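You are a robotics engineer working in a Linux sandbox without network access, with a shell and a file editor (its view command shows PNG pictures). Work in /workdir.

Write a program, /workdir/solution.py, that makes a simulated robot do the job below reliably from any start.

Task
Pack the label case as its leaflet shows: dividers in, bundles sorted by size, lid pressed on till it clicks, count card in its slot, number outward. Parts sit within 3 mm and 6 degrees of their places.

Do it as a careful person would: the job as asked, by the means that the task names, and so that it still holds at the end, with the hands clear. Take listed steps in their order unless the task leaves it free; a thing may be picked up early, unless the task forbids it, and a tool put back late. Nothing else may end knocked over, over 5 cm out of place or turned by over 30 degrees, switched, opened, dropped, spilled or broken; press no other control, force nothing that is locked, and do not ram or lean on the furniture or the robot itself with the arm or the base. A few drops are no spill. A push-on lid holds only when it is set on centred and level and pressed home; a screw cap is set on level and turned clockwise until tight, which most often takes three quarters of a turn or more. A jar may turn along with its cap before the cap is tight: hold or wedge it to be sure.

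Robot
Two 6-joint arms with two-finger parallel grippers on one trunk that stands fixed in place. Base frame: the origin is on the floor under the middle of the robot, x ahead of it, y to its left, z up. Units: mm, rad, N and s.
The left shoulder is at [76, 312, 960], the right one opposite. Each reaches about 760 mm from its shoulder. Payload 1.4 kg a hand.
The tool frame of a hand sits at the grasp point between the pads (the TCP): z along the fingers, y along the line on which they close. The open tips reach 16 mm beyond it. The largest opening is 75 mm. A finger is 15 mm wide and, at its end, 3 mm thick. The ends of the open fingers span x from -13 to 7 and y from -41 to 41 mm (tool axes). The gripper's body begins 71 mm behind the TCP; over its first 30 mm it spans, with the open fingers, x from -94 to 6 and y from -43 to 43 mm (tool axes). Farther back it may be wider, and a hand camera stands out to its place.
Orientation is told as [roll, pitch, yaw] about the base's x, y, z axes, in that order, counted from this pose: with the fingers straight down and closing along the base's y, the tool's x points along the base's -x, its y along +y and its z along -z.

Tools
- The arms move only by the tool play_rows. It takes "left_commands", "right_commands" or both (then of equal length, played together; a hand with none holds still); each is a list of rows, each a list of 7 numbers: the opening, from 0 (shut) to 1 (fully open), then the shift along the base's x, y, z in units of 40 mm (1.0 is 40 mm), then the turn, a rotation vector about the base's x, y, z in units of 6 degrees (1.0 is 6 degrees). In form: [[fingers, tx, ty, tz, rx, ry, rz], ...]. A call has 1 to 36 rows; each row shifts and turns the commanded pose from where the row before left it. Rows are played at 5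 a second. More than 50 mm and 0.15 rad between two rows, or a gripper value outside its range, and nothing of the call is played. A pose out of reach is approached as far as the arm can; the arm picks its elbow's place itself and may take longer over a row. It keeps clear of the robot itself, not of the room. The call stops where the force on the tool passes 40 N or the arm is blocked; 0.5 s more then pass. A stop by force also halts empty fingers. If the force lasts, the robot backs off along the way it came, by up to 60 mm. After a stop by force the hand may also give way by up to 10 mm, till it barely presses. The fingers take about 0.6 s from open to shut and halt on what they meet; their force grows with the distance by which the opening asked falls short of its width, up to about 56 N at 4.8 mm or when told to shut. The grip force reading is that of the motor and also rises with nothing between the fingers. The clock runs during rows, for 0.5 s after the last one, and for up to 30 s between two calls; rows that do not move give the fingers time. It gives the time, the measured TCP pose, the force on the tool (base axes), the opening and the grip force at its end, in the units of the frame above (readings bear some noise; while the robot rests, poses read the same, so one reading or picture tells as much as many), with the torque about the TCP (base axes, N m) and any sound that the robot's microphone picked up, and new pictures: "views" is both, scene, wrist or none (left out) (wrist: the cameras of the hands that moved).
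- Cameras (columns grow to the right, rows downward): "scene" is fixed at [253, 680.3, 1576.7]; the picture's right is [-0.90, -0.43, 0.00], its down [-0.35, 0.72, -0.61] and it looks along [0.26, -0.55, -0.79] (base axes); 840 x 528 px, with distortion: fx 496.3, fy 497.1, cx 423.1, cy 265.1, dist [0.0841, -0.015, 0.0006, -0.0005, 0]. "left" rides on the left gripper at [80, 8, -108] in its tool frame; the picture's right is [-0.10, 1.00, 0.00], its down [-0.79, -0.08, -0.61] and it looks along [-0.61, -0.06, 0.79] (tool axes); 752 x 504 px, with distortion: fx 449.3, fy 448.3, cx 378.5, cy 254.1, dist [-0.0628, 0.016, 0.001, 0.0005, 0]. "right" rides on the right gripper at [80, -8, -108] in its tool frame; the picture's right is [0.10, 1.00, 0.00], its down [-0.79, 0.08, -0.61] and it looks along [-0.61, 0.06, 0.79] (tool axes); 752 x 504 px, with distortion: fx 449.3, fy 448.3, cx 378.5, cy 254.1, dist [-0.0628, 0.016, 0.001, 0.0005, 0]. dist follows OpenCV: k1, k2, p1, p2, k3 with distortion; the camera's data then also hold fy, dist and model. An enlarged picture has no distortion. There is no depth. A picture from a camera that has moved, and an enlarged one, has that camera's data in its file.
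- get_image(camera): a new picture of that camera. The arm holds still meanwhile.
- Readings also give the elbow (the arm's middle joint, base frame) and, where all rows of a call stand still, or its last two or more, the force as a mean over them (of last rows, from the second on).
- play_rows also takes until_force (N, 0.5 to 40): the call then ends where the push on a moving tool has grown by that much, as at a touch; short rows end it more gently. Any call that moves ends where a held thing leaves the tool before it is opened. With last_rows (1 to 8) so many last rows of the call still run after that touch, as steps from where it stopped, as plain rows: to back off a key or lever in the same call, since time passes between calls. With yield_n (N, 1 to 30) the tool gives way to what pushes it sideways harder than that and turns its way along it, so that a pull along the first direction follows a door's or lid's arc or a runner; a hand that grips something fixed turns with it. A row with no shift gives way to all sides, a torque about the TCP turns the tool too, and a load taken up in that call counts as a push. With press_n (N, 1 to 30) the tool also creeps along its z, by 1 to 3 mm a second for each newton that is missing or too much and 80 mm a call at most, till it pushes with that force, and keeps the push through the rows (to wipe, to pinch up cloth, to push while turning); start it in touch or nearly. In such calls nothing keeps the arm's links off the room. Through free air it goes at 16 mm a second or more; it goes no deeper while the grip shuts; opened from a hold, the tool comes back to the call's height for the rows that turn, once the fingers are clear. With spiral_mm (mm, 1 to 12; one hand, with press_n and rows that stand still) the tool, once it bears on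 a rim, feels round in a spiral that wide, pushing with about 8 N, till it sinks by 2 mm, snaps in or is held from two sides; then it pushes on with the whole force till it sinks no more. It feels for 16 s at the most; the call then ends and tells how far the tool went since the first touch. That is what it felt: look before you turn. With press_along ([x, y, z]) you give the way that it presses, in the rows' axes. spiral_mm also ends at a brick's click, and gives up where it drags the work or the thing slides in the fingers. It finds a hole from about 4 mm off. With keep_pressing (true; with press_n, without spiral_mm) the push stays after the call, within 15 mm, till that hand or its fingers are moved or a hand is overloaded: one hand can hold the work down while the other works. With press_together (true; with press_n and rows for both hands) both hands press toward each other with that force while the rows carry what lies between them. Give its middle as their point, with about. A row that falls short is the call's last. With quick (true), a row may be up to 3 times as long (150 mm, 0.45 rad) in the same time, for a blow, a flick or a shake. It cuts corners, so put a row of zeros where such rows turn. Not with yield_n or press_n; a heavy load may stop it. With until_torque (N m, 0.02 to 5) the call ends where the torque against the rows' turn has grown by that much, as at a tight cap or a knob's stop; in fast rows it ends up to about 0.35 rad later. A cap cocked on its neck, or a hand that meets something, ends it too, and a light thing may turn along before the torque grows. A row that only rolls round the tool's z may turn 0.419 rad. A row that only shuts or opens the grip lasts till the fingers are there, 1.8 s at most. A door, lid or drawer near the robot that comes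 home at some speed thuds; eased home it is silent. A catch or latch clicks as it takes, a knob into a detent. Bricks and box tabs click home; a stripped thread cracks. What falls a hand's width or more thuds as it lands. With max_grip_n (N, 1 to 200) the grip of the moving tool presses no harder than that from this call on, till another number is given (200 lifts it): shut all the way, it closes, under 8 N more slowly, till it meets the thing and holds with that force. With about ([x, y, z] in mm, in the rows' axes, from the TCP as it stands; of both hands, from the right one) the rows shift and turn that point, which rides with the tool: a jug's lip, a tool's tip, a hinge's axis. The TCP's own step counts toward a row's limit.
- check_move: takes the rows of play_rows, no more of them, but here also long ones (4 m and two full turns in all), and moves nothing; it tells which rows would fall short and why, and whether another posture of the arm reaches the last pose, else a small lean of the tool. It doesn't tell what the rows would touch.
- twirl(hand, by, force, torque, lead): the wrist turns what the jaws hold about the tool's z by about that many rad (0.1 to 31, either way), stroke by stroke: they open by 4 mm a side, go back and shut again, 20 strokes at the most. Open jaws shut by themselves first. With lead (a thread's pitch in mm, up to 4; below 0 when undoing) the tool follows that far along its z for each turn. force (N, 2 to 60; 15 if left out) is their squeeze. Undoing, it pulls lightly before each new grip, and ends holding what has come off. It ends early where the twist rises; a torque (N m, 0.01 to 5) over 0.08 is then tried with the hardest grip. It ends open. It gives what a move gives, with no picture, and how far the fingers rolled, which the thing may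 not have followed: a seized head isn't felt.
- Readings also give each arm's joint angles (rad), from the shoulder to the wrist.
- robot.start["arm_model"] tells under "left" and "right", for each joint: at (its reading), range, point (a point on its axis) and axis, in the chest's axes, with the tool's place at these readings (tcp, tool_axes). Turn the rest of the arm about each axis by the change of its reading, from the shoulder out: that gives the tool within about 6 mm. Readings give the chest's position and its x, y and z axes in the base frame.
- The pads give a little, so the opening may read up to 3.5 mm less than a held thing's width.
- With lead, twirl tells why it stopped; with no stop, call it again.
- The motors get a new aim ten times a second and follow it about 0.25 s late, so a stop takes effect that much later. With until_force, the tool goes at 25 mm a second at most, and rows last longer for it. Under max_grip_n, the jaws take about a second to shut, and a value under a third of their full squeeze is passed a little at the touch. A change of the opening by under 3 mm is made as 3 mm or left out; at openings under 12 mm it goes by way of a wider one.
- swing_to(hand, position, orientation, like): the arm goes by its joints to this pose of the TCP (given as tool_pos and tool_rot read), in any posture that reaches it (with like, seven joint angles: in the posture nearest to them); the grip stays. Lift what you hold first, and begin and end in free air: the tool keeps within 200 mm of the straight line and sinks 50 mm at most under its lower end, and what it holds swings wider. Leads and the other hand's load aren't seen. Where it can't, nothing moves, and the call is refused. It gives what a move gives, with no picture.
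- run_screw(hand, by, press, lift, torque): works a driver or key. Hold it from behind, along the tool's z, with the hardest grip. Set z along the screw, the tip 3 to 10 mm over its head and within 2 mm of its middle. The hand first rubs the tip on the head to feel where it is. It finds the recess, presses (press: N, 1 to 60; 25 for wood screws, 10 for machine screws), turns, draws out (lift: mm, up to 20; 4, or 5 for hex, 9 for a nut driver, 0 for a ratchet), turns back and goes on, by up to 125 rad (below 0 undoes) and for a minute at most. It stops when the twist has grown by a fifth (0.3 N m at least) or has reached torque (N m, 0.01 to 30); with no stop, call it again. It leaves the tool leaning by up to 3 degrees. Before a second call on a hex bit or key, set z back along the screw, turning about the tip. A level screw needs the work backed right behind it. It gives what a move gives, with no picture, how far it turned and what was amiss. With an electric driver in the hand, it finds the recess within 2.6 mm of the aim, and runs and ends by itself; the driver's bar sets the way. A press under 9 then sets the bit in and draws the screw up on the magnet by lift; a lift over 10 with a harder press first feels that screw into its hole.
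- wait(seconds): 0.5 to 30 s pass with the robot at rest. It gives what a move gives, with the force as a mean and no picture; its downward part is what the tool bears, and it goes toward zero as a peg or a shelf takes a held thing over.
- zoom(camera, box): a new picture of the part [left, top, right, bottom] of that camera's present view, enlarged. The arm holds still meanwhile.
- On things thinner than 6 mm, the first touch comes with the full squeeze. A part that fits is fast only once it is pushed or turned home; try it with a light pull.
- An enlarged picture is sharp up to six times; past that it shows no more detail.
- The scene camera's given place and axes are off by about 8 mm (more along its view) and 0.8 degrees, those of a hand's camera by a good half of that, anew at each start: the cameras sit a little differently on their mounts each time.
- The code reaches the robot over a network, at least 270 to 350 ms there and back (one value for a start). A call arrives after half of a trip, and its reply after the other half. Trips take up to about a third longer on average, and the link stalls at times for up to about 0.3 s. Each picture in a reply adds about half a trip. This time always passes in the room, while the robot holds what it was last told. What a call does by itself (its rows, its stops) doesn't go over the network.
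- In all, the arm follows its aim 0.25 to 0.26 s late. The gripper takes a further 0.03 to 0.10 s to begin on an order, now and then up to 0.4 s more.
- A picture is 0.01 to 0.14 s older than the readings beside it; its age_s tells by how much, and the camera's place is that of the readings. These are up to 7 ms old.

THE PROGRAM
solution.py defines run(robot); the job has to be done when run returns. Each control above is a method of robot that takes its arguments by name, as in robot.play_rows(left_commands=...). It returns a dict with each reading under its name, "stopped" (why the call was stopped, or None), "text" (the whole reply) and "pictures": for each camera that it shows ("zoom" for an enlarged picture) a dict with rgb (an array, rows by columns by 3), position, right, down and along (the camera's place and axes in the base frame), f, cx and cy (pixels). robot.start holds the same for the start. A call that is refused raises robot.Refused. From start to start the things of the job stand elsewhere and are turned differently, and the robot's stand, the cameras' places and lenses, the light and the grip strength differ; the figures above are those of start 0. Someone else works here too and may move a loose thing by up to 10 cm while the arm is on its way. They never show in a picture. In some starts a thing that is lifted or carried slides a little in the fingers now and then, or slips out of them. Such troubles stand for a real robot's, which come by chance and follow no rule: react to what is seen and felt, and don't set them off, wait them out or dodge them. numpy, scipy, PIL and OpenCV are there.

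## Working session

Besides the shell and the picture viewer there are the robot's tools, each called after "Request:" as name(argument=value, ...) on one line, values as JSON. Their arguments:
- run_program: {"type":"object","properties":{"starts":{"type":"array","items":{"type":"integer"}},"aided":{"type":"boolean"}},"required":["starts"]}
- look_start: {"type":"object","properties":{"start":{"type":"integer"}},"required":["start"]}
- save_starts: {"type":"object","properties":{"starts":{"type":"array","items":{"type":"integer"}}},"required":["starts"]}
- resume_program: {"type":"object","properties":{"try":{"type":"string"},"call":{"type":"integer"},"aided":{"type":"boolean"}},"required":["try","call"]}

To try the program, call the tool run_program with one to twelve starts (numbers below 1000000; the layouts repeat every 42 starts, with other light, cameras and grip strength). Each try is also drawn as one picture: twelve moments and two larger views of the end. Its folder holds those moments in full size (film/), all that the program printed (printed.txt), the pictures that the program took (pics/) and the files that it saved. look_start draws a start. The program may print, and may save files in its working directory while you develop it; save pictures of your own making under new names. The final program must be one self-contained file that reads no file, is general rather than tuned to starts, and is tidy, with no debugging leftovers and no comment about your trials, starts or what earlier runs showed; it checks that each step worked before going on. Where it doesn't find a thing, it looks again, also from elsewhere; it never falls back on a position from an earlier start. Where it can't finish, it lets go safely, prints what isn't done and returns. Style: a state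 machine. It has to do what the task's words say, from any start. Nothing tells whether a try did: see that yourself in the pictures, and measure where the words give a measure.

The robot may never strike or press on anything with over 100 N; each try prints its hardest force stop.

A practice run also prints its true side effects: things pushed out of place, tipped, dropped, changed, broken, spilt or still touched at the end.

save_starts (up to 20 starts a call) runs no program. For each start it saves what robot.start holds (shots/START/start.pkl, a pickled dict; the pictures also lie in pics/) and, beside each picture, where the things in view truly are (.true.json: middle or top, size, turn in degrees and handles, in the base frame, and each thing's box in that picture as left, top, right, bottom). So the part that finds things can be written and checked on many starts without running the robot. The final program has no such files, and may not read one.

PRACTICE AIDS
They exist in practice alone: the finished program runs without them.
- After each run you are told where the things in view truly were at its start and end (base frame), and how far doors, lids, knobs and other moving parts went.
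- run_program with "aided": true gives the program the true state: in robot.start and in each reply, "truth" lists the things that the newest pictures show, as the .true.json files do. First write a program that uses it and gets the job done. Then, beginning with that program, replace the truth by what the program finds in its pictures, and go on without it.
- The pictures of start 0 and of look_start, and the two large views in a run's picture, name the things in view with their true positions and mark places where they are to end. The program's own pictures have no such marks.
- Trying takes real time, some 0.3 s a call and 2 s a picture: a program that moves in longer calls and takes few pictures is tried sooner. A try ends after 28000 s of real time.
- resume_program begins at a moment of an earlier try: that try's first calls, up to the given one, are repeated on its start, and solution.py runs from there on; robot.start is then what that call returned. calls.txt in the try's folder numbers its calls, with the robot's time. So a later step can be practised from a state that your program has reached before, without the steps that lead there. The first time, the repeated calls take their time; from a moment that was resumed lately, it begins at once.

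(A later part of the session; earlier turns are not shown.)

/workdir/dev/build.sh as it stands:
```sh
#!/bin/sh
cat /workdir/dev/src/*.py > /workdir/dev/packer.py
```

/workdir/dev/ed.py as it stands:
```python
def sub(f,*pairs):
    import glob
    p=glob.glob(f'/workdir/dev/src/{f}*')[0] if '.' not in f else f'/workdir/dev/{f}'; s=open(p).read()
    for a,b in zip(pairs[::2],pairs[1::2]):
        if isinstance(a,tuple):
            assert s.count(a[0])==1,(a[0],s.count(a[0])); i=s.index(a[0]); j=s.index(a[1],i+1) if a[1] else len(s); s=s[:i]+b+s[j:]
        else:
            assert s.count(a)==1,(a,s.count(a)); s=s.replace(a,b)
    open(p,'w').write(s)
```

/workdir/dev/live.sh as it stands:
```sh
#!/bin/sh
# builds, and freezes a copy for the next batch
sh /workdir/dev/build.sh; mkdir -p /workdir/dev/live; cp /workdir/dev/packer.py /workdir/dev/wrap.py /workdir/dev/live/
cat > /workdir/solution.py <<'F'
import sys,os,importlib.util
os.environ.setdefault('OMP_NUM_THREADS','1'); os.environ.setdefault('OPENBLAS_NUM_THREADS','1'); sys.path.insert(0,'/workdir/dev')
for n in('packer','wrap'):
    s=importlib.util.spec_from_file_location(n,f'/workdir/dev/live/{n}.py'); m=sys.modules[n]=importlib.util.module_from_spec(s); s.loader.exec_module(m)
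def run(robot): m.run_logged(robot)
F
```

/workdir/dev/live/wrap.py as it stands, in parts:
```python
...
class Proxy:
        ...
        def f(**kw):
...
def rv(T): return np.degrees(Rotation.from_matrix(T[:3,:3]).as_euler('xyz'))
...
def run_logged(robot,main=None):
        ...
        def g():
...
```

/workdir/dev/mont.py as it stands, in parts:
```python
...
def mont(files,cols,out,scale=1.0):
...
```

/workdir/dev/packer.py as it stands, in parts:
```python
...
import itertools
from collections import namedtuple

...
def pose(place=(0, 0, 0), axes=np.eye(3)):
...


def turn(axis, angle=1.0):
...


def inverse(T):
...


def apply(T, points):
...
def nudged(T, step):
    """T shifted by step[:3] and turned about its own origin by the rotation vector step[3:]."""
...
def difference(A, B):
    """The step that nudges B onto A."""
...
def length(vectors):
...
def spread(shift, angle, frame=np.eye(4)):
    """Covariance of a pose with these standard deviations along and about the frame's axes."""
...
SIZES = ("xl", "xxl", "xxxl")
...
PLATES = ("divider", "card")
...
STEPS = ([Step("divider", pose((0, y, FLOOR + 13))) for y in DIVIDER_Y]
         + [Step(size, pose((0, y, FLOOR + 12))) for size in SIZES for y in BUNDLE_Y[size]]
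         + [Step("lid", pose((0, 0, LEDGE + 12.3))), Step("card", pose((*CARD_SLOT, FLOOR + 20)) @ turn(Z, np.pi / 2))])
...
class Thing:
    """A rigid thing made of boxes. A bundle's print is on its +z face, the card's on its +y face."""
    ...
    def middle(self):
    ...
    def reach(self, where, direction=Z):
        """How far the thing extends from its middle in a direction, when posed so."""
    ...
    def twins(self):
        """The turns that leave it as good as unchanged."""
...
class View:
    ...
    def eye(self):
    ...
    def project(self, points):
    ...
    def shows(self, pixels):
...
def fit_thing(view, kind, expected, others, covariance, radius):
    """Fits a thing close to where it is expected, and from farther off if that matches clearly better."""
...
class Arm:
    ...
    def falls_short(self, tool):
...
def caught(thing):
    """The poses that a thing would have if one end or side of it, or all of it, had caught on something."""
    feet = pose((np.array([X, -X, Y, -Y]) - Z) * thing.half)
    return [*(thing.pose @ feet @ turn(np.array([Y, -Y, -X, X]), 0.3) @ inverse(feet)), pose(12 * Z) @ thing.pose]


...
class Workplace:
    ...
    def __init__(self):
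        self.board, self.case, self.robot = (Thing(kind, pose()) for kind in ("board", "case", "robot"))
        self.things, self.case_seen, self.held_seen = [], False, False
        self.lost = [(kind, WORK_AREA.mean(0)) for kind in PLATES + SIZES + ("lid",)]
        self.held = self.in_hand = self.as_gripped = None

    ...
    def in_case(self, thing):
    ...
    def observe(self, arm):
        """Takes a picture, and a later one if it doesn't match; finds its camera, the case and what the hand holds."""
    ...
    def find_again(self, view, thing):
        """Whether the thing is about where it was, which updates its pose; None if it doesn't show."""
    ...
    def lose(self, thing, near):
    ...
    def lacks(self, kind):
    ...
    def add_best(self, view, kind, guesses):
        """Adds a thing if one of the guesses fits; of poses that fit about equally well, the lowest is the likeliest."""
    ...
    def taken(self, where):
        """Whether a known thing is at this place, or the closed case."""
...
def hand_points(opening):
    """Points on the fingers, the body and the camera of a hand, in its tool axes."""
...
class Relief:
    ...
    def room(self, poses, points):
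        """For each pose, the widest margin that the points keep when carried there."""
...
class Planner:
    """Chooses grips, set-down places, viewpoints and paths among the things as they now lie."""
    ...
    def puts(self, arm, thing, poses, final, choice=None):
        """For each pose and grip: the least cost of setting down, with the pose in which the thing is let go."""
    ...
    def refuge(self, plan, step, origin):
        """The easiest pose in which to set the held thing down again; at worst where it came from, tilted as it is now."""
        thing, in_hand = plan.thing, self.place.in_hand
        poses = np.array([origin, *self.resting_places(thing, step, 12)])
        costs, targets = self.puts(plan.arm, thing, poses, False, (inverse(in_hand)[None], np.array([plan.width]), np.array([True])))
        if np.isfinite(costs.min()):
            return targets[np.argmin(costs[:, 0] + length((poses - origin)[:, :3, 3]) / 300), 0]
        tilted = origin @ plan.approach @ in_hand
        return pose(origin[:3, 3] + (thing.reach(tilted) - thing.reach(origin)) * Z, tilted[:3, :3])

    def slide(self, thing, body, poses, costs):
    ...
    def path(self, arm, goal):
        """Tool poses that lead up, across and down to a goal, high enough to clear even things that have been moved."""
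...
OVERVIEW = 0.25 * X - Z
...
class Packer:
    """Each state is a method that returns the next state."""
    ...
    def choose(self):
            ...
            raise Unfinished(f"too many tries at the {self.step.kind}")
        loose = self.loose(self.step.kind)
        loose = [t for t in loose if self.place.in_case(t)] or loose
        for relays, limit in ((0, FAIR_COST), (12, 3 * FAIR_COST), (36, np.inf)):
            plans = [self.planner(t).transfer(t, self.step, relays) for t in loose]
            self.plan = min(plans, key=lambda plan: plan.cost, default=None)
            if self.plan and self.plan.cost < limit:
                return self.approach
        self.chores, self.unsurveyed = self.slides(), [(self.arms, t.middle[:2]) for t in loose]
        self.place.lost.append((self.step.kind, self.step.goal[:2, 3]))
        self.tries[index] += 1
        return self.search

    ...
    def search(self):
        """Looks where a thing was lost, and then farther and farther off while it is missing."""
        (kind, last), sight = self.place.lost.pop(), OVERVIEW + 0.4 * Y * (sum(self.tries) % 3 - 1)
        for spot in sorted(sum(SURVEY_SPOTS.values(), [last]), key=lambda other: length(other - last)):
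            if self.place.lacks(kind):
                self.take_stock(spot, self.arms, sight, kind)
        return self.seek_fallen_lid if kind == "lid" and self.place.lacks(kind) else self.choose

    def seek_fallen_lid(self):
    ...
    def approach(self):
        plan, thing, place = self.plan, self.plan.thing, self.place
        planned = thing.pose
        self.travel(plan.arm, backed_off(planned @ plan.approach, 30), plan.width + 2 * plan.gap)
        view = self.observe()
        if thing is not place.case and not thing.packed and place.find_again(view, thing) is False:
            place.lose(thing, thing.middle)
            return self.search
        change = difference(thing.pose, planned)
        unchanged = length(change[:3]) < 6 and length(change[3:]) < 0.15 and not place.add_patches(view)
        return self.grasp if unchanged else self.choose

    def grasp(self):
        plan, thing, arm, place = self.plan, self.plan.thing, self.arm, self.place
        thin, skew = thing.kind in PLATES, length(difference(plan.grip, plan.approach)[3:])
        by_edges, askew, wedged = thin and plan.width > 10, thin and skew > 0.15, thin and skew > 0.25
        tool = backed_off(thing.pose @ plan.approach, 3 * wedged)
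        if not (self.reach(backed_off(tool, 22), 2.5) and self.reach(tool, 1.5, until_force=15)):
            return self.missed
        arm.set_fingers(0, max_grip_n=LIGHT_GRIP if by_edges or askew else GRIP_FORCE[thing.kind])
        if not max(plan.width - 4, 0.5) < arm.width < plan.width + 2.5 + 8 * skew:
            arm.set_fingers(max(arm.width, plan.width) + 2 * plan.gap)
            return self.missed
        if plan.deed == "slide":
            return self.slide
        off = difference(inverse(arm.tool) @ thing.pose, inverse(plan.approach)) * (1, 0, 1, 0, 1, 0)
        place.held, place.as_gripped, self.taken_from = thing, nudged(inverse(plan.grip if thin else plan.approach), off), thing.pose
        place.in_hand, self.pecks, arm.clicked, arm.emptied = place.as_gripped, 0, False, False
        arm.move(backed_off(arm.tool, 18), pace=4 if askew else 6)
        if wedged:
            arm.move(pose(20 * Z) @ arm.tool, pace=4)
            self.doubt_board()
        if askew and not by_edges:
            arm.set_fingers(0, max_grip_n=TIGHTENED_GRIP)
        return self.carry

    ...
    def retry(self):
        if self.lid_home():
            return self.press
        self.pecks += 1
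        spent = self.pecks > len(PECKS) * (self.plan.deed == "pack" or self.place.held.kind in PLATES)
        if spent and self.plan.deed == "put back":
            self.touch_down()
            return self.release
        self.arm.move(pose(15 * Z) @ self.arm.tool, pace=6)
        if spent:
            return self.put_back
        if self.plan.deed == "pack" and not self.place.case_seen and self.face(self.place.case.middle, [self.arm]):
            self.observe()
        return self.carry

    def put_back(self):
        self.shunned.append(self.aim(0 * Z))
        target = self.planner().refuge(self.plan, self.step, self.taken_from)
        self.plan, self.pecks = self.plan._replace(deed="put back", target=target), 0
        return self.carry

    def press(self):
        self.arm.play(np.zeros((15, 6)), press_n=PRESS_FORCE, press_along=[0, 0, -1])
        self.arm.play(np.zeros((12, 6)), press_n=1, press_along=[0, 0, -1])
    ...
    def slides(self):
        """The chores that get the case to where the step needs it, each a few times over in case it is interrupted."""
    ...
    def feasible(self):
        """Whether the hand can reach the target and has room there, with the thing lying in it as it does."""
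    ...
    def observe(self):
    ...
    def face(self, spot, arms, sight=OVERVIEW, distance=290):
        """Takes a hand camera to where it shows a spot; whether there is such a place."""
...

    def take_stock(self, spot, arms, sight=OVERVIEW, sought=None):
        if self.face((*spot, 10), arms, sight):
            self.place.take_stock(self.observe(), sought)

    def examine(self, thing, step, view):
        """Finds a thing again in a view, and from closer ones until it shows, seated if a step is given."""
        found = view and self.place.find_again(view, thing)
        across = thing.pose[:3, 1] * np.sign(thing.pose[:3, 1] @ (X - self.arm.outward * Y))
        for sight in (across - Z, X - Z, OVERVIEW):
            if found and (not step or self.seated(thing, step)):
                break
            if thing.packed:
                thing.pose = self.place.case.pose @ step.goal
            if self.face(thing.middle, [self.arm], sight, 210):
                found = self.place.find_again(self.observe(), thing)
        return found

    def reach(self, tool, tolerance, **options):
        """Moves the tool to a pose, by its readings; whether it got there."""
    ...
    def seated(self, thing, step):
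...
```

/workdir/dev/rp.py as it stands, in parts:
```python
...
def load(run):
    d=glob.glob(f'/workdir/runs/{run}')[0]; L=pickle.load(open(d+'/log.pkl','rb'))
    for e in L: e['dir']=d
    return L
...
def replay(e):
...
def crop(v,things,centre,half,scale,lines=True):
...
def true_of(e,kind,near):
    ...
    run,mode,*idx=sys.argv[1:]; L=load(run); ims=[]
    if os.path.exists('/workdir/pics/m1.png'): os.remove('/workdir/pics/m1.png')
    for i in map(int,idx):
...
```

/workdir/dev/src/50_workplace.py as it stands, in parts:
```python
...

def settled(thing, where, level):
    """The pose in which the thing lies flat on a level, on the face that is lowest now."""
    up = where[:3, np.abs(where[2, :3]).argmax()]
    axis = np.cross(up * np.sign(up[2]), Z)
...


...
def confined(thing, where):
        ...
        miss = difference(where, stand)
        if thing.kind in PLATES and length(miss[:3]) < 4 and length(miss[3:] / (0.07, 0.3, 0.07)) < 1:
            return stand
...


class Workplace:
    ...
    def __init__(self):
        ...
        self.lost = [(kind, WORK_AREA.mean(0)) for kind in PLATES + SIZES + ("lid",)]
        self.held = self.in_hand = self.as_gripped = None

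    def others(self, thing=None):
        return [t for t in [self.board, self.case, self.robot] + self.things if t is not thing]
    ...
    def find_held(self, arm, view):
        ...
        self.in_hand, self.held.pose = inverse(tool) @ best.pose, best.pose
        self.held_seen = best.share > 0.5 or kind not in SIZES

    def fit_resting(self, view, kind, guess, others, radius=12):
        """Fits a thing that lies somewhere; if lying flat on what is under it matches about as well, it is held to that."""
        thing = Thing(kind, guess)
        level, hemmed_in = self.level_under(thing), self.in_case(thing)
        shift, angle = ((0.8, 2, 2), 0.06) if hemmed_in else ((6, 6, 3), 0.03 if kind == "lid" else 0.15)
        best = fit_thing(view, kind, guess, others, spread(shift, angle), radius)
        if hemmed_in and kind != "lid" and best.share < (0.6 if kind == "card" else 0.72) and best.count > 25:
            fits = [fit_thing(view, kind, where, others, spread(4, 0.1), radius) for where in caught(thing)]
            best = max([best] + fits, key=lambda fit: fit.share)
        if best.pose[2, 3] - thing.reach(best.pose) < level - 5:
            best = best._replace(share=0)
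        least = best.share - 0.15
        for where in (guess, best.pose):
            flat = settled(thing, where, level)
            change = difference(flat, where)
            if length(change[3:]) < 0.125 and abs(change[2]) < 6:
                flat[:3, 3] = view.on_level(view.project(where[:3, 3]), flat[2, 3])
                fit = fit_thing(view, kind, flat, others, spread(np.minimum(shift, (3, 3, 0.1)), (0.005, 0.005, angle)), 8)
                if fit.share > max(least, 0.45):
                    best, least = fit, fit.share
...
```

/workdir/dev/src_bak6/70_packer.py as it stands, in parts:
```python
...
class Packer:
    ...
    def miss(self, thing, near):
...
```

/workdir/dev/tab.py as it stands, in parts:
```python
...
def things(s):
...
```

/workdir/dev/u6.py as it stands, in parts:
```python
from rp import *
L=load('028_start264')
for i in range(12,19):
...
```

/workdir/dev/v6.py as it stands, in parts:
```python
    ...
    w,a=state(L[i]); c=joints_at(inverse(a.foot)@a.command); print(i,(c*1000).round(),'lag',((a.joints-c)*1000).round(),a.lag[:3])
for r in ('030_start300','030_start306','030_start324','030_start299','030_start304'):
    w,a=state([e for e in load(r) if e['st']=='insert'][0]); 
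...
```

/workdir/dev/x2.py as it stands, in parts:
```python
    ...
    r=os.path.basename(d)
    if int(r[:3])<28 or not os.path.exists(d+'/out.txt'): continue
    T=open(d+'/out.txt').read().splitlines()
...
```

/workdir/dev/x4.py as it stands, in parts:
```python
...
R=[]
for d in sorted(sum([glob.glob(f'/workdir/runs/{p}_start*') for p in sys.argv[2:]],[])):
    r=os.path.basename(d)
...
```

```bash
cd /workdir/dev; cp -r src src_bak11; cat > /tmp/e.py <<'E'
from ed import *
sub('50','length(miss[3:] / (0.07, 0.3, 0.07))','length(miss[3:] / (0.08, 0.7, 0.08))',
'''        self.held = self.in_hand = self.as_gripped = None
''','''        self.held = self.in_hand = self.as_gripped = None
        self.held_views = deque(maxlen=4)
''',
'''        self.held_seen = best.share > 0.5 or kind not in SIZES
''','''        self.held_seen = best.share > 0.5 or kind not in SIZES
        self.held_views.append((view, tool))

    def find_swing(self):
        """Finds whether the held divider has swung round between the pads. It is seen end on, so this takes several views."""
        def match(in_hand):
            shares, changes = [], []
            for view, tool in self.held_views:
                where = tool @ in_hand
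                fit = fit_thing(view, "divider", where, others, spread((1.5, 0.8, 1.5), (0.08, 0.01, 0.01), where), 12)
                shares.append(fit.share)
                changes.append(difference(inverse(tool) @ fit.pose, in_hand))
            return np.mean(shares), nudged(in_hand, np.median(changes, 0))

        others = self.others(self.held)
        found = [match(self.as_gripped @ pose(9 * Z) @ turn(Y, swing) @ pose(-(9 + 8 * abs(swing)) * Z)) for swing in SWINGS]
        share, swung = max(found, key=lambda f: f[0])
        if share > found[0][0] + 0.1:
            self.in_hand = self.as_gripped = swung
        return found
''',
'''

def settled(''','''SWINGS = (0, -0.16, 0.16, -0.24, 0.24, -0.32, 0.32)


def settled(''')
sub('10','from collections import namedtuple','from collections import deque, namedtuple')
E
PYTHONPATH=. python /tmp/e.py; sh build.sh; sed -n 1,10p src/50_workplace.py | cut -c1-100; cat > x6.py <<'E'
from rp import *
np.set_printoptions(precision=1,suppress=True); R=[]
for d in sorted(sum([glob.glob(f'/workdir/runs/{p}_start*') for p in sys.argv[2:]],[])):
    r=os.path.basename(d)
    if not os.path.exists(d+'/log.pkl'): continue
    L=load(r); T=open(d+'/out.txt').read().splitlines(); ends=[]; last=None; ok=False; n=0
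    for l in T:
        if l.startswith('PLAN'): ok=' divider ' in l and ' w 2.4 ' in l; views=[]; n=0; st=''
        if l.startswith('== '): st=l.split()[1]
        if ok and l.startswith('  L') and st in('carry','insert','retry'): views.append(int(l.split()[0][1:]))
        if ok and l.startswith(('== retry','== release')) and n<3: ends.append((st,views[-4:])); n+=1
    for st,views in ends:
        V=[]
        for i in views: w,a,v=replay(L[i]); V.append((v,a.tool))
        if not V: continue
        w.held_views=V; g=w.as_gripped; F=w.find_swing(); tr=true_of(L[i],'divider',w.held.middle)
        if tr is not None: R.append((r[:3]+'_'+r[9:],i,st,[f[0] for f in F],(a.tool@g)[:3,3]-tr,(a.tool@w.as_gripped)[:3,3]-tr,np.degrees(difference(inverse(g)@w.as_gripped,np.eye(4))[3:])))
pickle.dump(R,open(sys.argv[1],'wb'))
E
export OMP_NUM_THREADS=1; (python x6.py /tmp/sa.pkl 028 030 032 > /tmp/a.txt 2>&1 & python x6.py /tmp/sb.pkl 033 036 037 > /tmp/b.txt 2>&1; wait); tail -n 3 /tmp/a.txt /tmp/b.txt; python - <<'E'
import pickle,numpy as np
np.set_printoptions(precision=1,suppress=True)
R=pickle.load(open('/tmp/sa.pkl','rb'))+pickle.load(open('/tmp/sb.pkl','rb')); print(len(R))
for r,i,st,s,e0,e1,ang in R:
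    if st=='retry' or max(s)>s[0]+.1: print(r,i,st,'%.2f %+.2f'%(s[0],max(s)-s[0]),e0,*([e1,ang.round()] if ang.any() and abs(ang).max()>.1 else []))
E
```

```text
# ---------------------------------------------------------------------------------- workplace

WORK_AREA = np.array([[-330, -440], [150, 400]])
# Among the many edges of the case, a thing has to match this well to be believed.
SHARE_IN_CASE = dict(divider=0.58, card=0.5, lid=0.45)
# Where to look for a bundle that has slid far between the pads.
SLIDES = np.array([(x, 0, z, 0, tip, 0) for x, z in ((0, 0), (-9, 0), (9, 0), (0, 8), (-18, 0), (18,
SWINGS = (0, -0.16, 0.16, -0.24, 0.24, -0.32, 0.32)


==> /tmp/a.txt <==

==> /tmp/b.txt <==
164
028_254 17 retry 0.90 +0.04 [-1.6 -3.5 -0.6]
028_254 22 retry 0.84 +0.00 [-1.3 -3.6 -0. ]
028_254 25 retry 0.70 +0.00 [-1.1 -3.3  0.2]
028_257 18 retry 0.75 +0.00 [-1.2 -0.8  0. ]
028_264 16 retry 0.56 +0.21 [26.9 -9.6 27.5] [23.6 -9.3 26. ] [ -0. -18.   0.]
028_264 22 retry 0.63 +0.15 [ 2.4 -0.1  2.2] [-0.8  0.2  0.8] [ -0. -18.   0.]
028_264 27 retry 0.65 +0.13 [ 1.5 -0.4  1.4] [-1.7 -0.1  0. ] [ -0. -18.   0.]
028_282 13 retry 0.83 +0.00 [ 1.3  0.1 -1.4]
030_299 28 release 0.67 +0.14 [ 2.7 -1.5  3.1] [-0.7 -0.5  1.5] [ 3. 14. -1.]
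030_300 15 release 0.47 +0.23 [ 0.5  1.3 -0.1] [-3.3 -1.  -1.8] [  6. -18.  -0.]
032_366 27 retry 0.85 +0.00 [-2.6 -0.3  2. ]
032_366 34 retry 0.82 +0.06 [-2.7 -0.3  1.2]
032_366 39 retry 0.82 +0.07 [-2.9 -0.6  1.4]
033_383 32 retry 0.82 +0.00 [-1.9 -0.7 -0.1]
037_432 20 retry 0.57 +0.31 [ 0.3 -1.1  5.1] [1.6 0.1 1. ] [  5. -18.   1.]
037_432 23 retry 0.53 +0.35 [ 0.2 -0.9  5.1] [1.6 0.2 0.9] [  6. -18.   1.]
037_432 27 retry 0.49 +0.39 [ 0.2 -1.2  4.3] [ 1.6 -0.1  0.2] [  5. -18.   1.]
037_432 117 retry 0.50 +0.00 [ 1.2 -1.5  0.7]
037_432 121 retry 0.66 +0.00 [ 1.4 -1.3  0.4]
037_432 125 retry 0.68 +0.00 [ 1.1 -0.9  0.5]
037_474 33 release 0.64 +0.17 [ 1.  -0.9  2.7] [-1.5 -0.5  1.6] [  1. -14.   0.]
```

```bash
cd /workdir/dev; cat > x7.py <<'E'
from rp import *
np.set_printoptions(precision=1,suppress=True); ims=[]
for r,i in(('037_start432',93),('037_start432',94),('037_start432',95),('037_start474',34),('030_start299',29)):
    L=load(r); w,a,v=replay(L[i]); g=w.case.pose@STEPS[1].goal; tr=true_of(L[i],'divider',g[:3,3])
    t=[t for t in w.things if t.kind=='divider' and length(t.middle-g[:3,3])<20]; o=[x for x in w.others() if x not in t]
    print(r,i,'true',tr-g[:3,3],'eye',v.eye-g[:3,3])
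    for where in [g]+caught(Thing('divider',g)):
        f=fit_thing(v,'divider',where,o,spread(4,.1),12); print('   %.2f/%d'%(f.share,f.count),f.pose[:3,3]-tr,rv(f.pose).round())
    u=v.project(g[:3,3]); ims.append(crop(v,[],u,(80,70),2.5,False))
mont(ims,3,'/workdir/pics/m1.png')
E
python x7.py
```

```text
037_start432 93 true [ 2.6 -0.   7. ] eye [-82.7 158.2 112. ]
   0.51/59 [ 0.1  1.7 -3.7] [ 3. -3.  6.]
   0.34/70 [-0.9  3.2 -1.3] [ 6. 15.  7.]
   0.69/54 [-7.3  1.8 -1.1] [  1. -21.   3.]
   0.39/49 [-1.   4.1 -4.8] [-14.   1.   0.]
   0.62/64 [ 1.2  1.3 -3.4] [19. -8.  5.]
   0.97/67 [0.6 0.7 0.7] [  3. -19.  -0.]
037_start432 94 true [ 2.3 -0.   7. ] eye [-147.1    1.5   60.2]
   0.55/44 [-2.   0.2 -6.7] [-1.  1. -0.]
   0.80/89 [ 3.4  0.4 -1.5] [ 0. 16.  0.]
   0.61/115 [-6.8  0.5 -1.1] [  0. -17.  -0.]
   0.20/89 [-2.   3.7 -7.1] [-17.   1.   1.]
   0.49/70 [-1.4 -1.7 -5.1] [ 4. -0.  6.]
   0.59/138 [-3.7  0.4  4.3] [0. 3. 0.]
037_start432 95 true [3. 0. 7.] eye [-196.   -38.9  203.5]
   0.79/84 [-2.4 -0.3 -5.8] [ 3. -3.  3.]
   0.71/102 [ 3.1 -0.2  1.3] [ 7. 16.  5.]
   0.62/95 [-9.1 -1.3 -1.6] [  4. -19.   1.]
   0.72/80 [-2.3 -0.2 -6.7] [ 3. -2.  3.]
   0.90/72 [-4.9  0.8 -7.6] [ 8. -2.  4.]
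   0.76/46 [-4.3 -1.4  4.4] [ 6. -0.  2.]
037_start474 34 true [1.5 0.8 5. ] eye [-77.1 157.7 110.4]
   0.46/48 [-0.5  0.  -3. ] [-2. -2.  1.]
   0.94/65 [-0.  -0.5  0.6] [-1. 14.  0.]
   0.38/55 [-5.7  0.6 -0.7] [  3. -15.   5.]
   0.41/49 [-1.7  1.7 -4.4] [-17.   0.  -2.]
   0.90/49 [ 4.4 -8.2 -4.3] [14. 12.  7.]
   0.96/71 [-0.5  0.4  1.2] [-2. 14. -0.]
030_start299 29 true [0.2 0.  5. ] eye [-112.2  123.8  125. ]
   0.49/53 [ 2.3 -0.7 -1.7] [0. 8. 1.]
   0.91/68 [ 2.4 -0.9 -0.5] [ 1. 14.  2.]
   0.29/51 [-5.4  0.5  0.7] [  4. -16.  -0.]
   0.43/54 [ 0.2  3.2 -4.5] [-19.  -1.   5.]
   0.78/50 [ 4.  -1.3 -3. ] [15. 12.  2.]
   0.46/56 [0.7 2.2 3.6] [ 1.  4. -1.]
```

View /workdir/pics/m1.png

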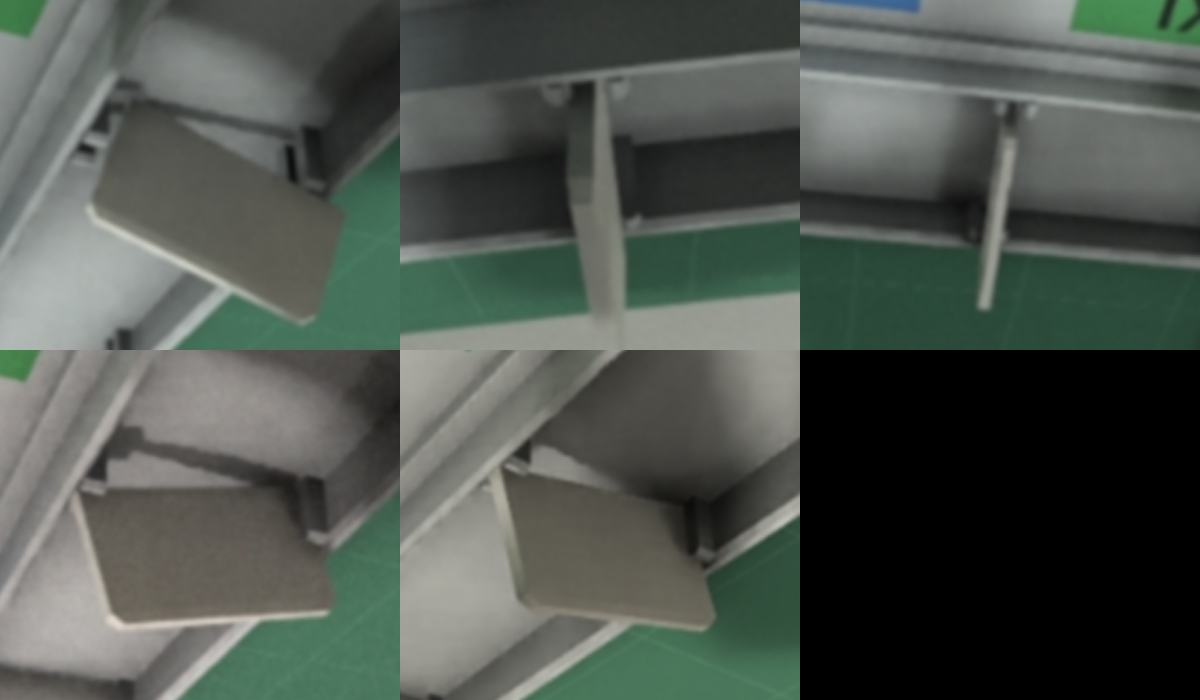

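```bash
cd /workdir/dev; cat > x8.py <<'E'
from rp import *
np.set_printoptions(precision=1,suppress=True)
for r,i in(('037_start432',19),('028_start264',21),('037_start425',14),('037_start516',16),('037_start474',28)):
    L=load(r); w,a,v=replay(L[i])
    if not w.held: print(r,'none'); continue
    P=Planner(w,[a],(w.held,))
    for s in (0,1):
        row=[]
        for sw in(-.4,-.32,-.24,-.16,0,.16,.24,.32,.4):
            h=w.as_gripped@pose(9*Z)@turn(Y,sw)@pose(-(9+8*abs(sw))*Z)
            g=min(w.case.pose@STEPS[s].goal@w.held.twins(),key=lambda g:length(difference(g,w.held.pose)[3:]))
            tool=pose(15*Z)@g@inverse(h); ok=not a.falls_short(tool) and P.relief.room(tool[None],hand_points(2))[0]>0
            c,_=P.puts(a,w.held,g[None],False,(inverse(h)[None],np.array([2.4]),np.array([True])))
            row.append('%s%.1f'%('-+'[int(ok)],c.min()))
        print(r,s,w.case.middle[:2],*row)
E
python x8.py
```

```text
037_start432 0 [-61.3  56.5] -inf -inf -inf -inf +1.7 +1.4 +1.7 +2.1 +inf
037_start432 1 [-61.3  56.5] -inf -inf -inf +2.8 +1.0 +1.4 +1.7 +2.1 +2.9
028_start264 0 [-49.6  27.2] +2.3 +1.8 +1.5 +2.3 -inf -inf -inf -inf -inf
028_start264 1 [-49.6  27.2] +2.2 +1.8 +1.5 +1.2 +1.8 -inf -inf -inf -inf
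037_start425 0 [-48.9  18.1] -inf -inf -inf -inf +1.2 +1.6 +2.0 +3.5 +inf
037_start425 1 [-48.9  18.1] -inf -inf -inf +1.7 +1.0 +1.6 +2.0 +inf +inf
037_start516 0 [-55.9  49.4] -inf -inf -inf -inf +1.7 +1.6 +1.9 +2.4 +inf
037_start516 1 [-55.9  49.4] -inf -inf -inf +2.3 +1.0 +1.6 +1.9 +2.4 +inf
037_start474 0 [-58.2  45.5] +2.1 +1.8 +1.6 +2.1 -inf -inf -inf -inf -inf
037_start474 1 [-58.2  45.5] +1.9 +1.6 +1.3 +1.0 +2.7 -inf -inf -inf -inf
```

```bash
cd /workdir/dev; cat > /tmp/e.py <<'E'
from ed import *
sub('10','from collections import deque, namedtuple','from collections import namedtuple')
sub('50','''        self.held_views = deque(maxlen=4)
''','',
'self.things, self.case_seen, self.held_seen = [], False, False','self.things, self.held_views, self.case_seen, self.held_seen = [], [], False, False',
'''        self.held_views.append((view, tool))
''','''        self.held_views = self.held_views[-3:] + [(view, tool)]
''',
'''        """Finds whether the held divider has swung round between the pads. It is seen end on, so this takes several views."""''',
'''        """Whether the held divider has swung round between the pads, which updates its pose. Seen end on, it takes several views."""''',
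'''        if share > found[0][0] + 0.1:
            self.in_hand = self.as_gripped = swung
        return found
''','''        if len(self.held_views) < 3 or share < found[0][0] + 0.1:
            return False
        self.in_hand = self.as_gripped = swung
        return True
''',
'SWINGS = (0, -0.16, 0.16, -0.24, 0.24, -0.32, 0.32)','''# By how much a divider may swing round between the pads, if one end of it binds in its holder.
SWINGS = (0, -0.16, 0.16, -0.24, 0.24, -0.32, 0.32, -0.4, 0.4)''',
'''    feet = pose((np.array([X, -X, Y, -Y]) - Z) * thing.half)
    return [*(thing.pose @ feet @ turn(np.array([Y, -Y, -X, X]), 0.3) @ inverse(feet)), pose(12 * Z) @ thing.pose]
''','''    sides, slips = np.array([X, -X, Y, -Y, X, -X]), np.c_[[0, 0, 0, 0, -6, -6]]
    feet = pose((sides - Z) * thing.half)
    return [*(thing.pose @ pose(slips * sides) @ feet @ turn(np.cross(Z, sides), 0.3) @ inverse(feet)), pose(12 * Z) @ thing.pose]


def propped(thing, where, tilted):
    """The tilted pose, shifted so that the thing's lower part takes the place that it has in another pose."""
    low, rise = -thing.half * Z / 2, where[2, 3] - thing.reach(where) - tilted[2, 3] + thing.reach(tilted)
    return pose((apply(where, low) - apply(tilted, low)) * (1, 1, 0) + rise * Z) @ tilted
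''')
sub('60','''        tilted = origin @ plan.approach @ in_hand
        return pose(origin[:3, 3] + (thing.reach(tilted) - thing.reach(origin)) * Z, tilted[:3, :3])
''','''        return propped(thing, origin, origin @ plan.approach @ in_hand)
''')
sub('70','place.in_hand, self.pecks, arm.clicked, arm.emptied = place.as_gripped, 0, False, False','place.in_hand, place.held_views, self.pecks, arm.clicked, arm.emptied = place.as_gripped, [], 0, False, False',
'''        if self.plan.deed == "pack" and not self.place.case_seen and self.face(self.place.case.middle, [self.arm]):
            self.observe()
        return self.carry
''','''        if self.plan.deed == "pack" and not self.place.case_seen and self.face(self.place.case.middle, [self.arm]):
            self.observe()
        return self.allow_for_swing if self.place.held.kind == "divider" and self.plan.width < 10 else self.carry

    def allow_for_swing(self):
        """A divider that the hand can't hold level at its place is set in aslant, to drop home or be gripped anew."""
        place, plan = self.place, self.plan
        if len(place.held_views) > 2 and place.find_swing() and not self.feasible():
            self.plan = plan._replace(target=propped(place.held, plan.target, plan.target @ plan.grip @ place.in_hand),
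                                      grip=inverse(place.in_hand))
        return self.carry
''',
'''        if thing is not place.case and not thing.packed and place.find_again(view, thing) is False:''',
'''        rides_with_case = thing is place.case or thing.packed or thing.kind in PLATES and place.in_case(thing)
        if not rides_with_case and place.find_again(view, thing) is False:''',
'''        self.chores, self.unsurveyed = self.slides(), [(self.arms, t.middle[:2]) for t in loose]
        self.place.lost.append((self.step.kind, self.step.goal[:2, 3]))
        self.tries[index] += 1
''','''        self.chores, self.tries[index] = self.slides(), self.tries[index] + 1
        self.place.lost.append((self.step.kind, self.step.goal[:2, 3]))
        for thing in loose:
            self.place.lose(thing, thing.middle)
''')
sub('50','if len(self.held_views) < 3 or share < found[0][0] + 0.1:','if share < found[0][0] + 0.1:')
E
PYTHONPATH=. python /tmp/e.py; sh build.sh; cat > x9.py <<'E'
# slot guesses in survey-like views: false finds with empty slots, finds with full ones
from rp import *
import collections
C=collections.Counter(); np.set_printoptions(precision=1,suppress=True)
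for d in sorted(sum([glob.glob(f'/workdir/runs/{p}_start*') for p in sys.argv[1:]],[])):
    r=os.path.basename(d); L=load(r)
    for i,e in enumerate(L):
        if e['st'] not in('survey','search','inspect','slide'): continue
        w,a,v=replay(e)
        if not w.case_seen: continue
        for s in (STEPS[0],STEPS[1],STEPS[-1]):
            g=w.case.pose@s.goal
            if length(g[:3,3]-v.eye)>400 or not v.shows(v.project(g[:3,3])): continue
            keep=list(w.things); w.things=[t for t in keep if not(t.kind==s.kind and length(t.middle-g[:3,3])<15)]; n=len(w.things)
            if not w.taken(g):
                tr=true_of(e,s.kind,g[:3,3]); there=n<len(keep) or tr is not None and length(tr-g[:3,3])<12
                w.add_best(v,s.kind,[g]); f=len(w.things)>n
                C[s.kind,'there' if there else 'empty',('seated' if Packer.seated(type('P',(),dict(place=w)),w.things[-1],s) else 'caught') if f else 'none']+=1
            w.things=keep
print(sorted(C.items()))
E
export OMP_NUM_THREADS=1; (python x9.py 037 > /tmp/a.txt 2>&1 & python x9.py 033 > /tmp/b.txt 2>&1; wait); tail -n 3 /tmp/a.txt /tmp/b.txt
```

```text
==> /tmp/a.txt <==
[(('card', 'empty', 'none'), 74), (('card', 'there', 'seated'), 17), (('divider', 'empty', 'caught'), 1), (('divider', 'empty', 'none'), 73), (('divider', 'there', 'caught'), 3), (('divider', 'there', 'none'), 2), (('divider', 'there', 'seated'), 26)]

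==> /tmp/b.txt <==
[(('card', 'empty', 'none'), 60), (('card', 'there', 'seated'), 20), (('divider', 'empty', 'caught'), 3), (('divider', 'empty', 'none'), 63), (('divider', 'there', 'caught'), 1), (('divider', 'there', 'none'), 3), (('divider', 'there', 'seated'), 28)]
```

```bash
cd /workdir/dev; cmp good_033.py ../solution.py && echo restored; grep -c 'allow_for_swing\|seek_in_slots' src/70_packer.py; cat > /tmp/e.py <<'E'
from ed import *
sub('70','''        return self.seek_fallen_lid if kind == "lid" and self.place.lacks(kind) else self.choose
''','''        if kind in SIZES or not self.place.lacks(kind):
            return self.choose
        return self.seek_fallen_lid if kind == "lid" else self.seek_in_slots

    def seek_in_slots(self):
        place = self.place
        for kind, goal in STEPS:
            slot = place.case.pose @ goal
            if kind in PLATES and place.lacks(kind) and not place.taken(slot) and self.face(slot[:3, 3], [self.arm], self.side_on(slot), 210):
                place.add_best(self.observe(), kind, [place.case.pose @ goal])
        return self.choose
''',
'''        across = thing.pose[:3, 1] * np.sign(thing.pose[:3, 1] @ (X - self.arm.outward * Y))
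        for sight in (across - Z, X - Z, OVERVIEW):''','''        for sight in (self.side_on(thing.pose), X - Z, OVERVIEW):''',
'''    def take_stock(self, spot, arms,''','''    def side_on(self, where):
        """The line of sight along which the working hand's camera can show a thing's broad side."""
        return where[:3, 1] * np.sign(where[:3, 1] @ (X - self.arm.outward * Y)) - Z

    def take_stock(self, spot, arms,''')
E
PYTHONPATH=. python /tmp/e.py; cat > swing.txt <<'E'
from packer import *
def main(P):
    rng=np.random.default_rng(int(abs(P.robot.start['left_tool_pos'][0])*10)); s=rng.choice([-1,1]); left=[s*rng.uniform(.24,.36),-s*rng.uniform(.24,.36)]
    choose,grasp=P.choose,P.grasp
    def choose2():
        return None if P.packed[0] and P.packed[1] else choose()
    def grasp2():
        plan=P.plan
        if not(left and plan.thing.kind=='divider' and plan.width<10 and not P.place.in_case(plan.thing)): return grasp()
        s=left.pop(); rot=pose(11*Z)@turn(Y,s)@pose(-9*Z); print('SWING',s)
        P.plan=plan._replace(approach=plan.approach@inverse(plan.grip)@rot@plan.grip,grip=rot@plan.grip)
        r=grasp(); P.plan=plan
        if P.place.held: P.place.as_gripped=P.place.in_hand=inverse(plan.grip)
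        return r
    allow=P.allow_for_swing
    def allow2():
        g=P.place.in_hand; force=len(left)==1
        if force: P.feasible=lambda:False
        r=allow(); P.__dict__.pop('feasible',None)
        print('ALLOW',force,np.degrees(difference(inverse(g)@P.place.in_hand,np.eye(4))[3:]).round()); return r
    choose2.__name__,grasp2.__name__,allow2.__name__='choose','grasp','allow'; P.choose,P.grasp,P.allow_for_swing=choose2,grasp2,allow2
    P.run()
def run(robot): m.run_logged(robot,main)
E
sh live.sh && cat swing.txt >> ../solution.py
```

```text
restored
2
```

Request:
run_program(starts=[85,88,91,93], aided=true)

```text
start 85: the program ran to its end; ended at 285 s after 153 calls; force stops 0; side effects: none; picture: runs/038_start85/film.png
truly, at the start (base frame, mm): divider middle [550.0, 295.0, 753.0], turned 0.0 degrees; divider middle [495.0, 295.0, 753.0], turned 0.0 degrees; xxl label bundle middle [342.0, 333.0, 752.0], turned 125.0 degrees; xxxl label bundle middle [351.0, 268.0, 752.0], turned -110.0 degrees; xl label bundle middle [308.0, 155.0, 752.0], turned -85.0 degrees; xxxl label bundle middle [272.0, 104.0, 752.0], turned -95.0 degrees; xxxl label bundle middle [316.0, -70.0, 752.0], turned -129.0 degrees; xxl label bundle middle [308.0, -125.0, 752.0], turned -99.0 degrees; xl label bundle middle [353.0, -269.0, 752.0], turned -135.0 degrees; xxxl label bundle middle [398.0, -144.0, 752.0], turned 76.0 degrees; xxl label bundle middle [476.0, -234.0, 752.0], turned -32.0 degrees; count card middle [440.0, 295.0, 760.0], turned -90.0 degrees; case lid middle [400.0, 50.0, 764.0], turned -90.0 degrees; l label bundle middle [308.0, 15.0, 752.0], turned -94.0 degrees; green work board middle [435.0, 50.0, 740.0],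 turned -90.0 degrees; label case middle [513.0, 50.0, 748.0], turned -90.0 degrees
truly, at the end (base frame, mm): divider middle [526.0, 127.0, 757.0], turned -90.0 degrees; divider middle [527.0, 30.0, 757.0], turned -90.0 degrees; xxl label bundle middle [342.0, 333.0, 752.0], turned 125.0 degrees; xxxl label bundle middle [351.0, 268.0, 752.0], turned -110.0 degrees; xl label bundle middle [308.0, 155.0, 752.0], turned -85.0 degrees; xxxl label bundle middle [272.0, 104.0, 752.0], turned -95.0 degrees; xxxl label bundle middle [316.0, -70.0, 752.0], turned -129.0 degrees; xxl label bundle middle [308.0, -125.0, 752.0], turned -99.0 degrees; xl label bundle middle [353.0, -269.0, 752.0], turned -135.0 degrees; xxxl label bundle middle [398.0, -144.0, 752.0], turned 76.0 degrees; xxl label bundle middle [476.0, -234.0, 752.0], turned -32.0 degrees; case lid middle [400.0, 50.0, 764.0], turned -90.0 degrees; small square tray middle [370.0, -440.0, 741.0], turned -90.0 degrees; spare label bundle middle [335.0, -328.0, 742.0], turned -84.0 degrees; thread reel middle [415.0, -330.0, 757.0], turned 90.0 degrees; square mast middle [547.0, 710.0, 840.0], turned -90.0 degrees
Not done: xl, xl, xxl, xxl, xxl, xxxl, xxxl, xxxl, xxxl, lid, card [2, 2, 0, 0, 0, 0, 0, 0, 0, 0, 0, 0, 0]

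start 88: the program ran to its end; ended at 252 s after 135 calls; force stops 0; side effects: none; picture: runs/038_start88/film.png
truly, at the start (base frame, mm): divider middle [550.0, 295.0, 753.0], turned 0.0 degrees; divider middle [495.0, 295.0, 753.0], turned 0.0 degrees; xxl label bundle middle [325.0, 348.0, 752.0], turned 28.0 degrees; xxxl label bundle middle [376.0, 244.0, 752.0], turned -70.0 degrees; xl label bundle middle [274.0, 140.0, 752.0], turned -168.0 degrees; xxxl label bundle middle [314.0, 70.0, 752.0], turned 173.0 degrees; xxxl label bundle middle [314.0, -63.0, 752.0], turned 155.0 degrees; xxl label bundle middle [283.0, -151.0, 752.0], turned -131.0 degrees; xl label bundle middle [351.0, -194.0, 752.0], turned -178.0 degrees; xxxl label bundle middle [405.0, -185.0, 752.0], turned -85.0 degrees; xxl label bundle middle [465.0, -180.0, 752.0], turned -90.0 degrees; count card middle [440.0, 295.0, 760.0], turned -90.0 degrees; case lid middle [400.0, 50.0, 764.0], turned -90.0 degrees; l label bundle middle [308.0, 15.0, 752.0], turned -94.0 degrees; green work board middle [435.0, 50.0, 740.0], turned -90.0 degrees; label case middle [513.0, 50.0, 748.0], turned -90.0 degrees
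truly, at the end (base frame, mm): divider middle [527.0, 126.0, 757.0], turned -90.0 degrees; divider middle [528.0, 30.0, 757.0], turned -90.0 degrees; xxl label bundle middle [325.0, 348.0, 752.0], turned 28.0 degrees; xxxl label bundle middle [376.0, 244.0, 752.0], turned -70.0 degrees; xl label bundle middle [274.0, 140.0, 752.0], turned -168.0 degrees; xxxl label bundle middle [314.0, 70.0, 752.0], turned 173.0 degrees; xxxl label bundle middle [314.0, -63.0, 752.0], turned 155.0 degrees; xl label bundle middle [351.0, -194.0, 752.0], turned -178.0 degrees; xxxl label bundle middle [405.0, -185.0, 752.0], turned -85.0 degrees; xxl label bundle middle [465.0, -180.0, 752.0], turned -90.0 degrees; count card middle [440.0, 295.0, 760.0], turned -90.0 degrees; case lid middle [400.0, 50.0, 764.0], turned -90.0 degrees; small square tray middle [370.0, -440.0, 741.0], turned -90.0 degrees; spare label bundle middle [335.0, -328.0, 742.0], turned -84.0 degrees; thread reel middle [415.0, -330.0, 757.0], turned 90.0 degrees; square mast middle [547.0, 710.0, 840.0], turned -90.0 degrees
Not done: xl, xl, xxl, xxl, xxl, xxxl, xxxl, xxxl, xxxl, lid, card [2, 2, 0, 0, 0, 0, 0, 0, 0, 0, 0, 0, 0]

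start 91: the program ran to its end; ended at 678 s after 285 calls; force stops 0; side effects: none; picture: runs/038_start91/film.png
truly, at the start (base frame, mm): divider middle [550.0, 195.0, 753.0], turned 0.0 degrees; divider middle [495.0, 195.0, 753.0], turned 0.0 degrees; xxl label bundle middle [349.0, 203.0, 752.0], turned -112.0 degrees; xxxl label bundle middle [273.0, 114.0, 752.0], turned 161.0 degrees; xl label bundle middle [244.0, 19.0, 744.0], turned 27.0 degrees; xxxl label bundle middle [327.0, -6.0, 752.0], turned -67.0 degrees; xxxl label bundle middle [256.0, -129.0, 748.0], turned 94.0 degrees; xxl label bundle middle [313.0, -253.0, 752.0], turned -111.0 degrees; xl label bundle middle [293.0, -319.0, 752.0], turned 99.0 degrees; xxxl label bundle middle [405.0, -285.0, 752.0], turned -85.0 degrees; xxl label bundle middle [503.0, -278.0, 752.0], turned 80.0 degrees; count card middle [440.0, 195.0, 760.0], turned -90.0 degrees; case lid middle [400.0, -50.0, 764.0], turned -90.0 degrees; l label bundle middle [308.0, -85.0, 752.0], turned -94.0 degrees; green work board middle [435.0, -50.0, 740.0], turned -90.0 degrees; label case middle [513.0, -50.0, 748.0], turned -90.0 degrees
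truly, at the end (base frame, mm): divider middle [494.0, -68.0, 757.0], turned 83.0 degrees; divider middle [492.0, -88.0, 745.0], turned -114.0 degrees; xxxl label bundle middle [273.0, 114.0, 752.0], turned 161.0 degrees; xl label bundle middle [244.0, 19.0, 744.0], turned 27.0 degrees; xxl label bundle middle [313.0, -253.0, 752.0], turned -111.0 degrees; xl label bundle middle [293.0, -319.0, 752.0], turned 99.0 degrees; xxxl label bundle middle [405.0, -285.0, 752.0], turned -85.0 degrees; xxl label bundle middle [503.0, -278.0, 752.0], turned 80.0 degrees; case lid middle [395.0, -48.0, 764.0], turned -92.0 degrees; small square tray middle [370.0, -540.0, 741.0], turned -90.0 degrees; spare label bundle middle [335.0, -428.0, 742.0], turned -84.0 degrees; thread reel middle [415.0, -430.0, 757.0], turned 90.0 degrees; square mast middle [547.0, 610.0, 840.0], turned -90.0 degrees; folded yellow t-shirt middle [575.0, -499.0, 761.0], turned -89.0 degrees; folded yellow t-shirt middle [585.0, -495.0, 740.0], turned -91.0 degrees; overlock thread cone middle [650.0, 575.0, 784.0], turned -90.0 degrees
Not done: divider, xl, xl, xxl, xxl, xxl, xxxl, xxxl, xxxl, xxxl, lid, card [3, 15, 0, 0, 0, 0, 0, 0, 0, 0, 0, 0, 0]

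start 93: the program ran to its end; ended at 255 s after 131 calls; force stops 0; side effects: none; picture: runs/038_start93/film.png
truly, at the start (base frame, mm): divider middle [550.0, 295.0, 753.0], turned 0.0 degrees; divider middle [495.0, 295.0, 753.0], turned 0.0 degrees; xxl label bundle middle [352.0, 343.0, 752.0], turned -140.0 degrees; xxxl label bundle middle [302.0, 225.0, 752.0], turned -83.0 degrees; xl label bundle middle [318.0, 160.0, 752.0], turned 120.0 degrees; xxxl label bundle middle [302.0, 85.0, 752.0], turned -95.0 degrees; xxxl label bundle middle [293.0, -59.0, 752.0], turned 91.0 degrees; xxl label bundle middle [259.0, -124.0, 749.0], turned -93.0 degrees; xl label bundle middle [282.0, -194.0, 752.0], turned -166.0 degrees; xxxl label bundle middle [391.0, -158.0, 752.0], turned -131.0 degrees; xxl label bundle middle [472.0, -217.0, 752.0], turned -62.0 degrees; count card middle [440.0, 295.0, 760.0], turned -90.0 degrees; case lid middle [404.0, 105.0, 764.0], turned 97.0 degrees; l label bundle middle [308.0, 15.0, 752.0], turned -94.0 degrees; green work board middle [435.0, 50.0, 740.0], turned -90.0 degrees; label case middle [513.0, 50.0, 748.0], turned -90.0 degrees
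truly, at the end (base frame, mm): divider middle [527.0, 126.0, 757.0], turned -90.0 degrees; divider middle [528.0, 29.0, 757.0], turned -90.0 degrees; xl label bundle middle [318.0, 160.0, 752.0], turned 120.0 degrees; xxxl label bundle middle [302.0, 85.0, 752.0], turned -95.0 degrees; xxxl label bundle middle [293.0, -59.0, 752.0], turned 91.0 degrees; xxl label bundle middle [259.0, -124.0, 749.0], turned -93.0 degrees; xl label bundle middle [282.0, -194.0, 752.0], turned -166.0 degrees; xxxl label bundle middle [391.0, -158.0, 752.0], turned -131.0 degrees; xxl label bundle middle [472.0, -217.0, 752.0], turned -63.0 degrees; count card middle [440.0, 295.0, 760.0], turned -90.0 degrees; case lid middle [404.0, 105.0, 764.0], turned 97.0 degrees; small square tray middle [370.0, -440.0, 741.0], turned -90.0 degrees; spare label bundle middle [335.0, -328.0, 742.0], turned -84.0 degrees; thread reel middle [415.0, -330.0, 757.0], turned 90.0 degrees; folded yellow t-shirt middle [575.0, -400.0, 761.0], turned -89.0 degrees; folded yellow t-shirt middle [585.0, -396.0, 740.0], turned -91.0 degrees
Not done: xl, xl, xxl, xxl, xxl, xxxl, xxxl, xxxl, xxxl, lid, card [2, 2, 0, 0, 0, 0, 0, 0, 0, 0, 0, 0, 0]
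```

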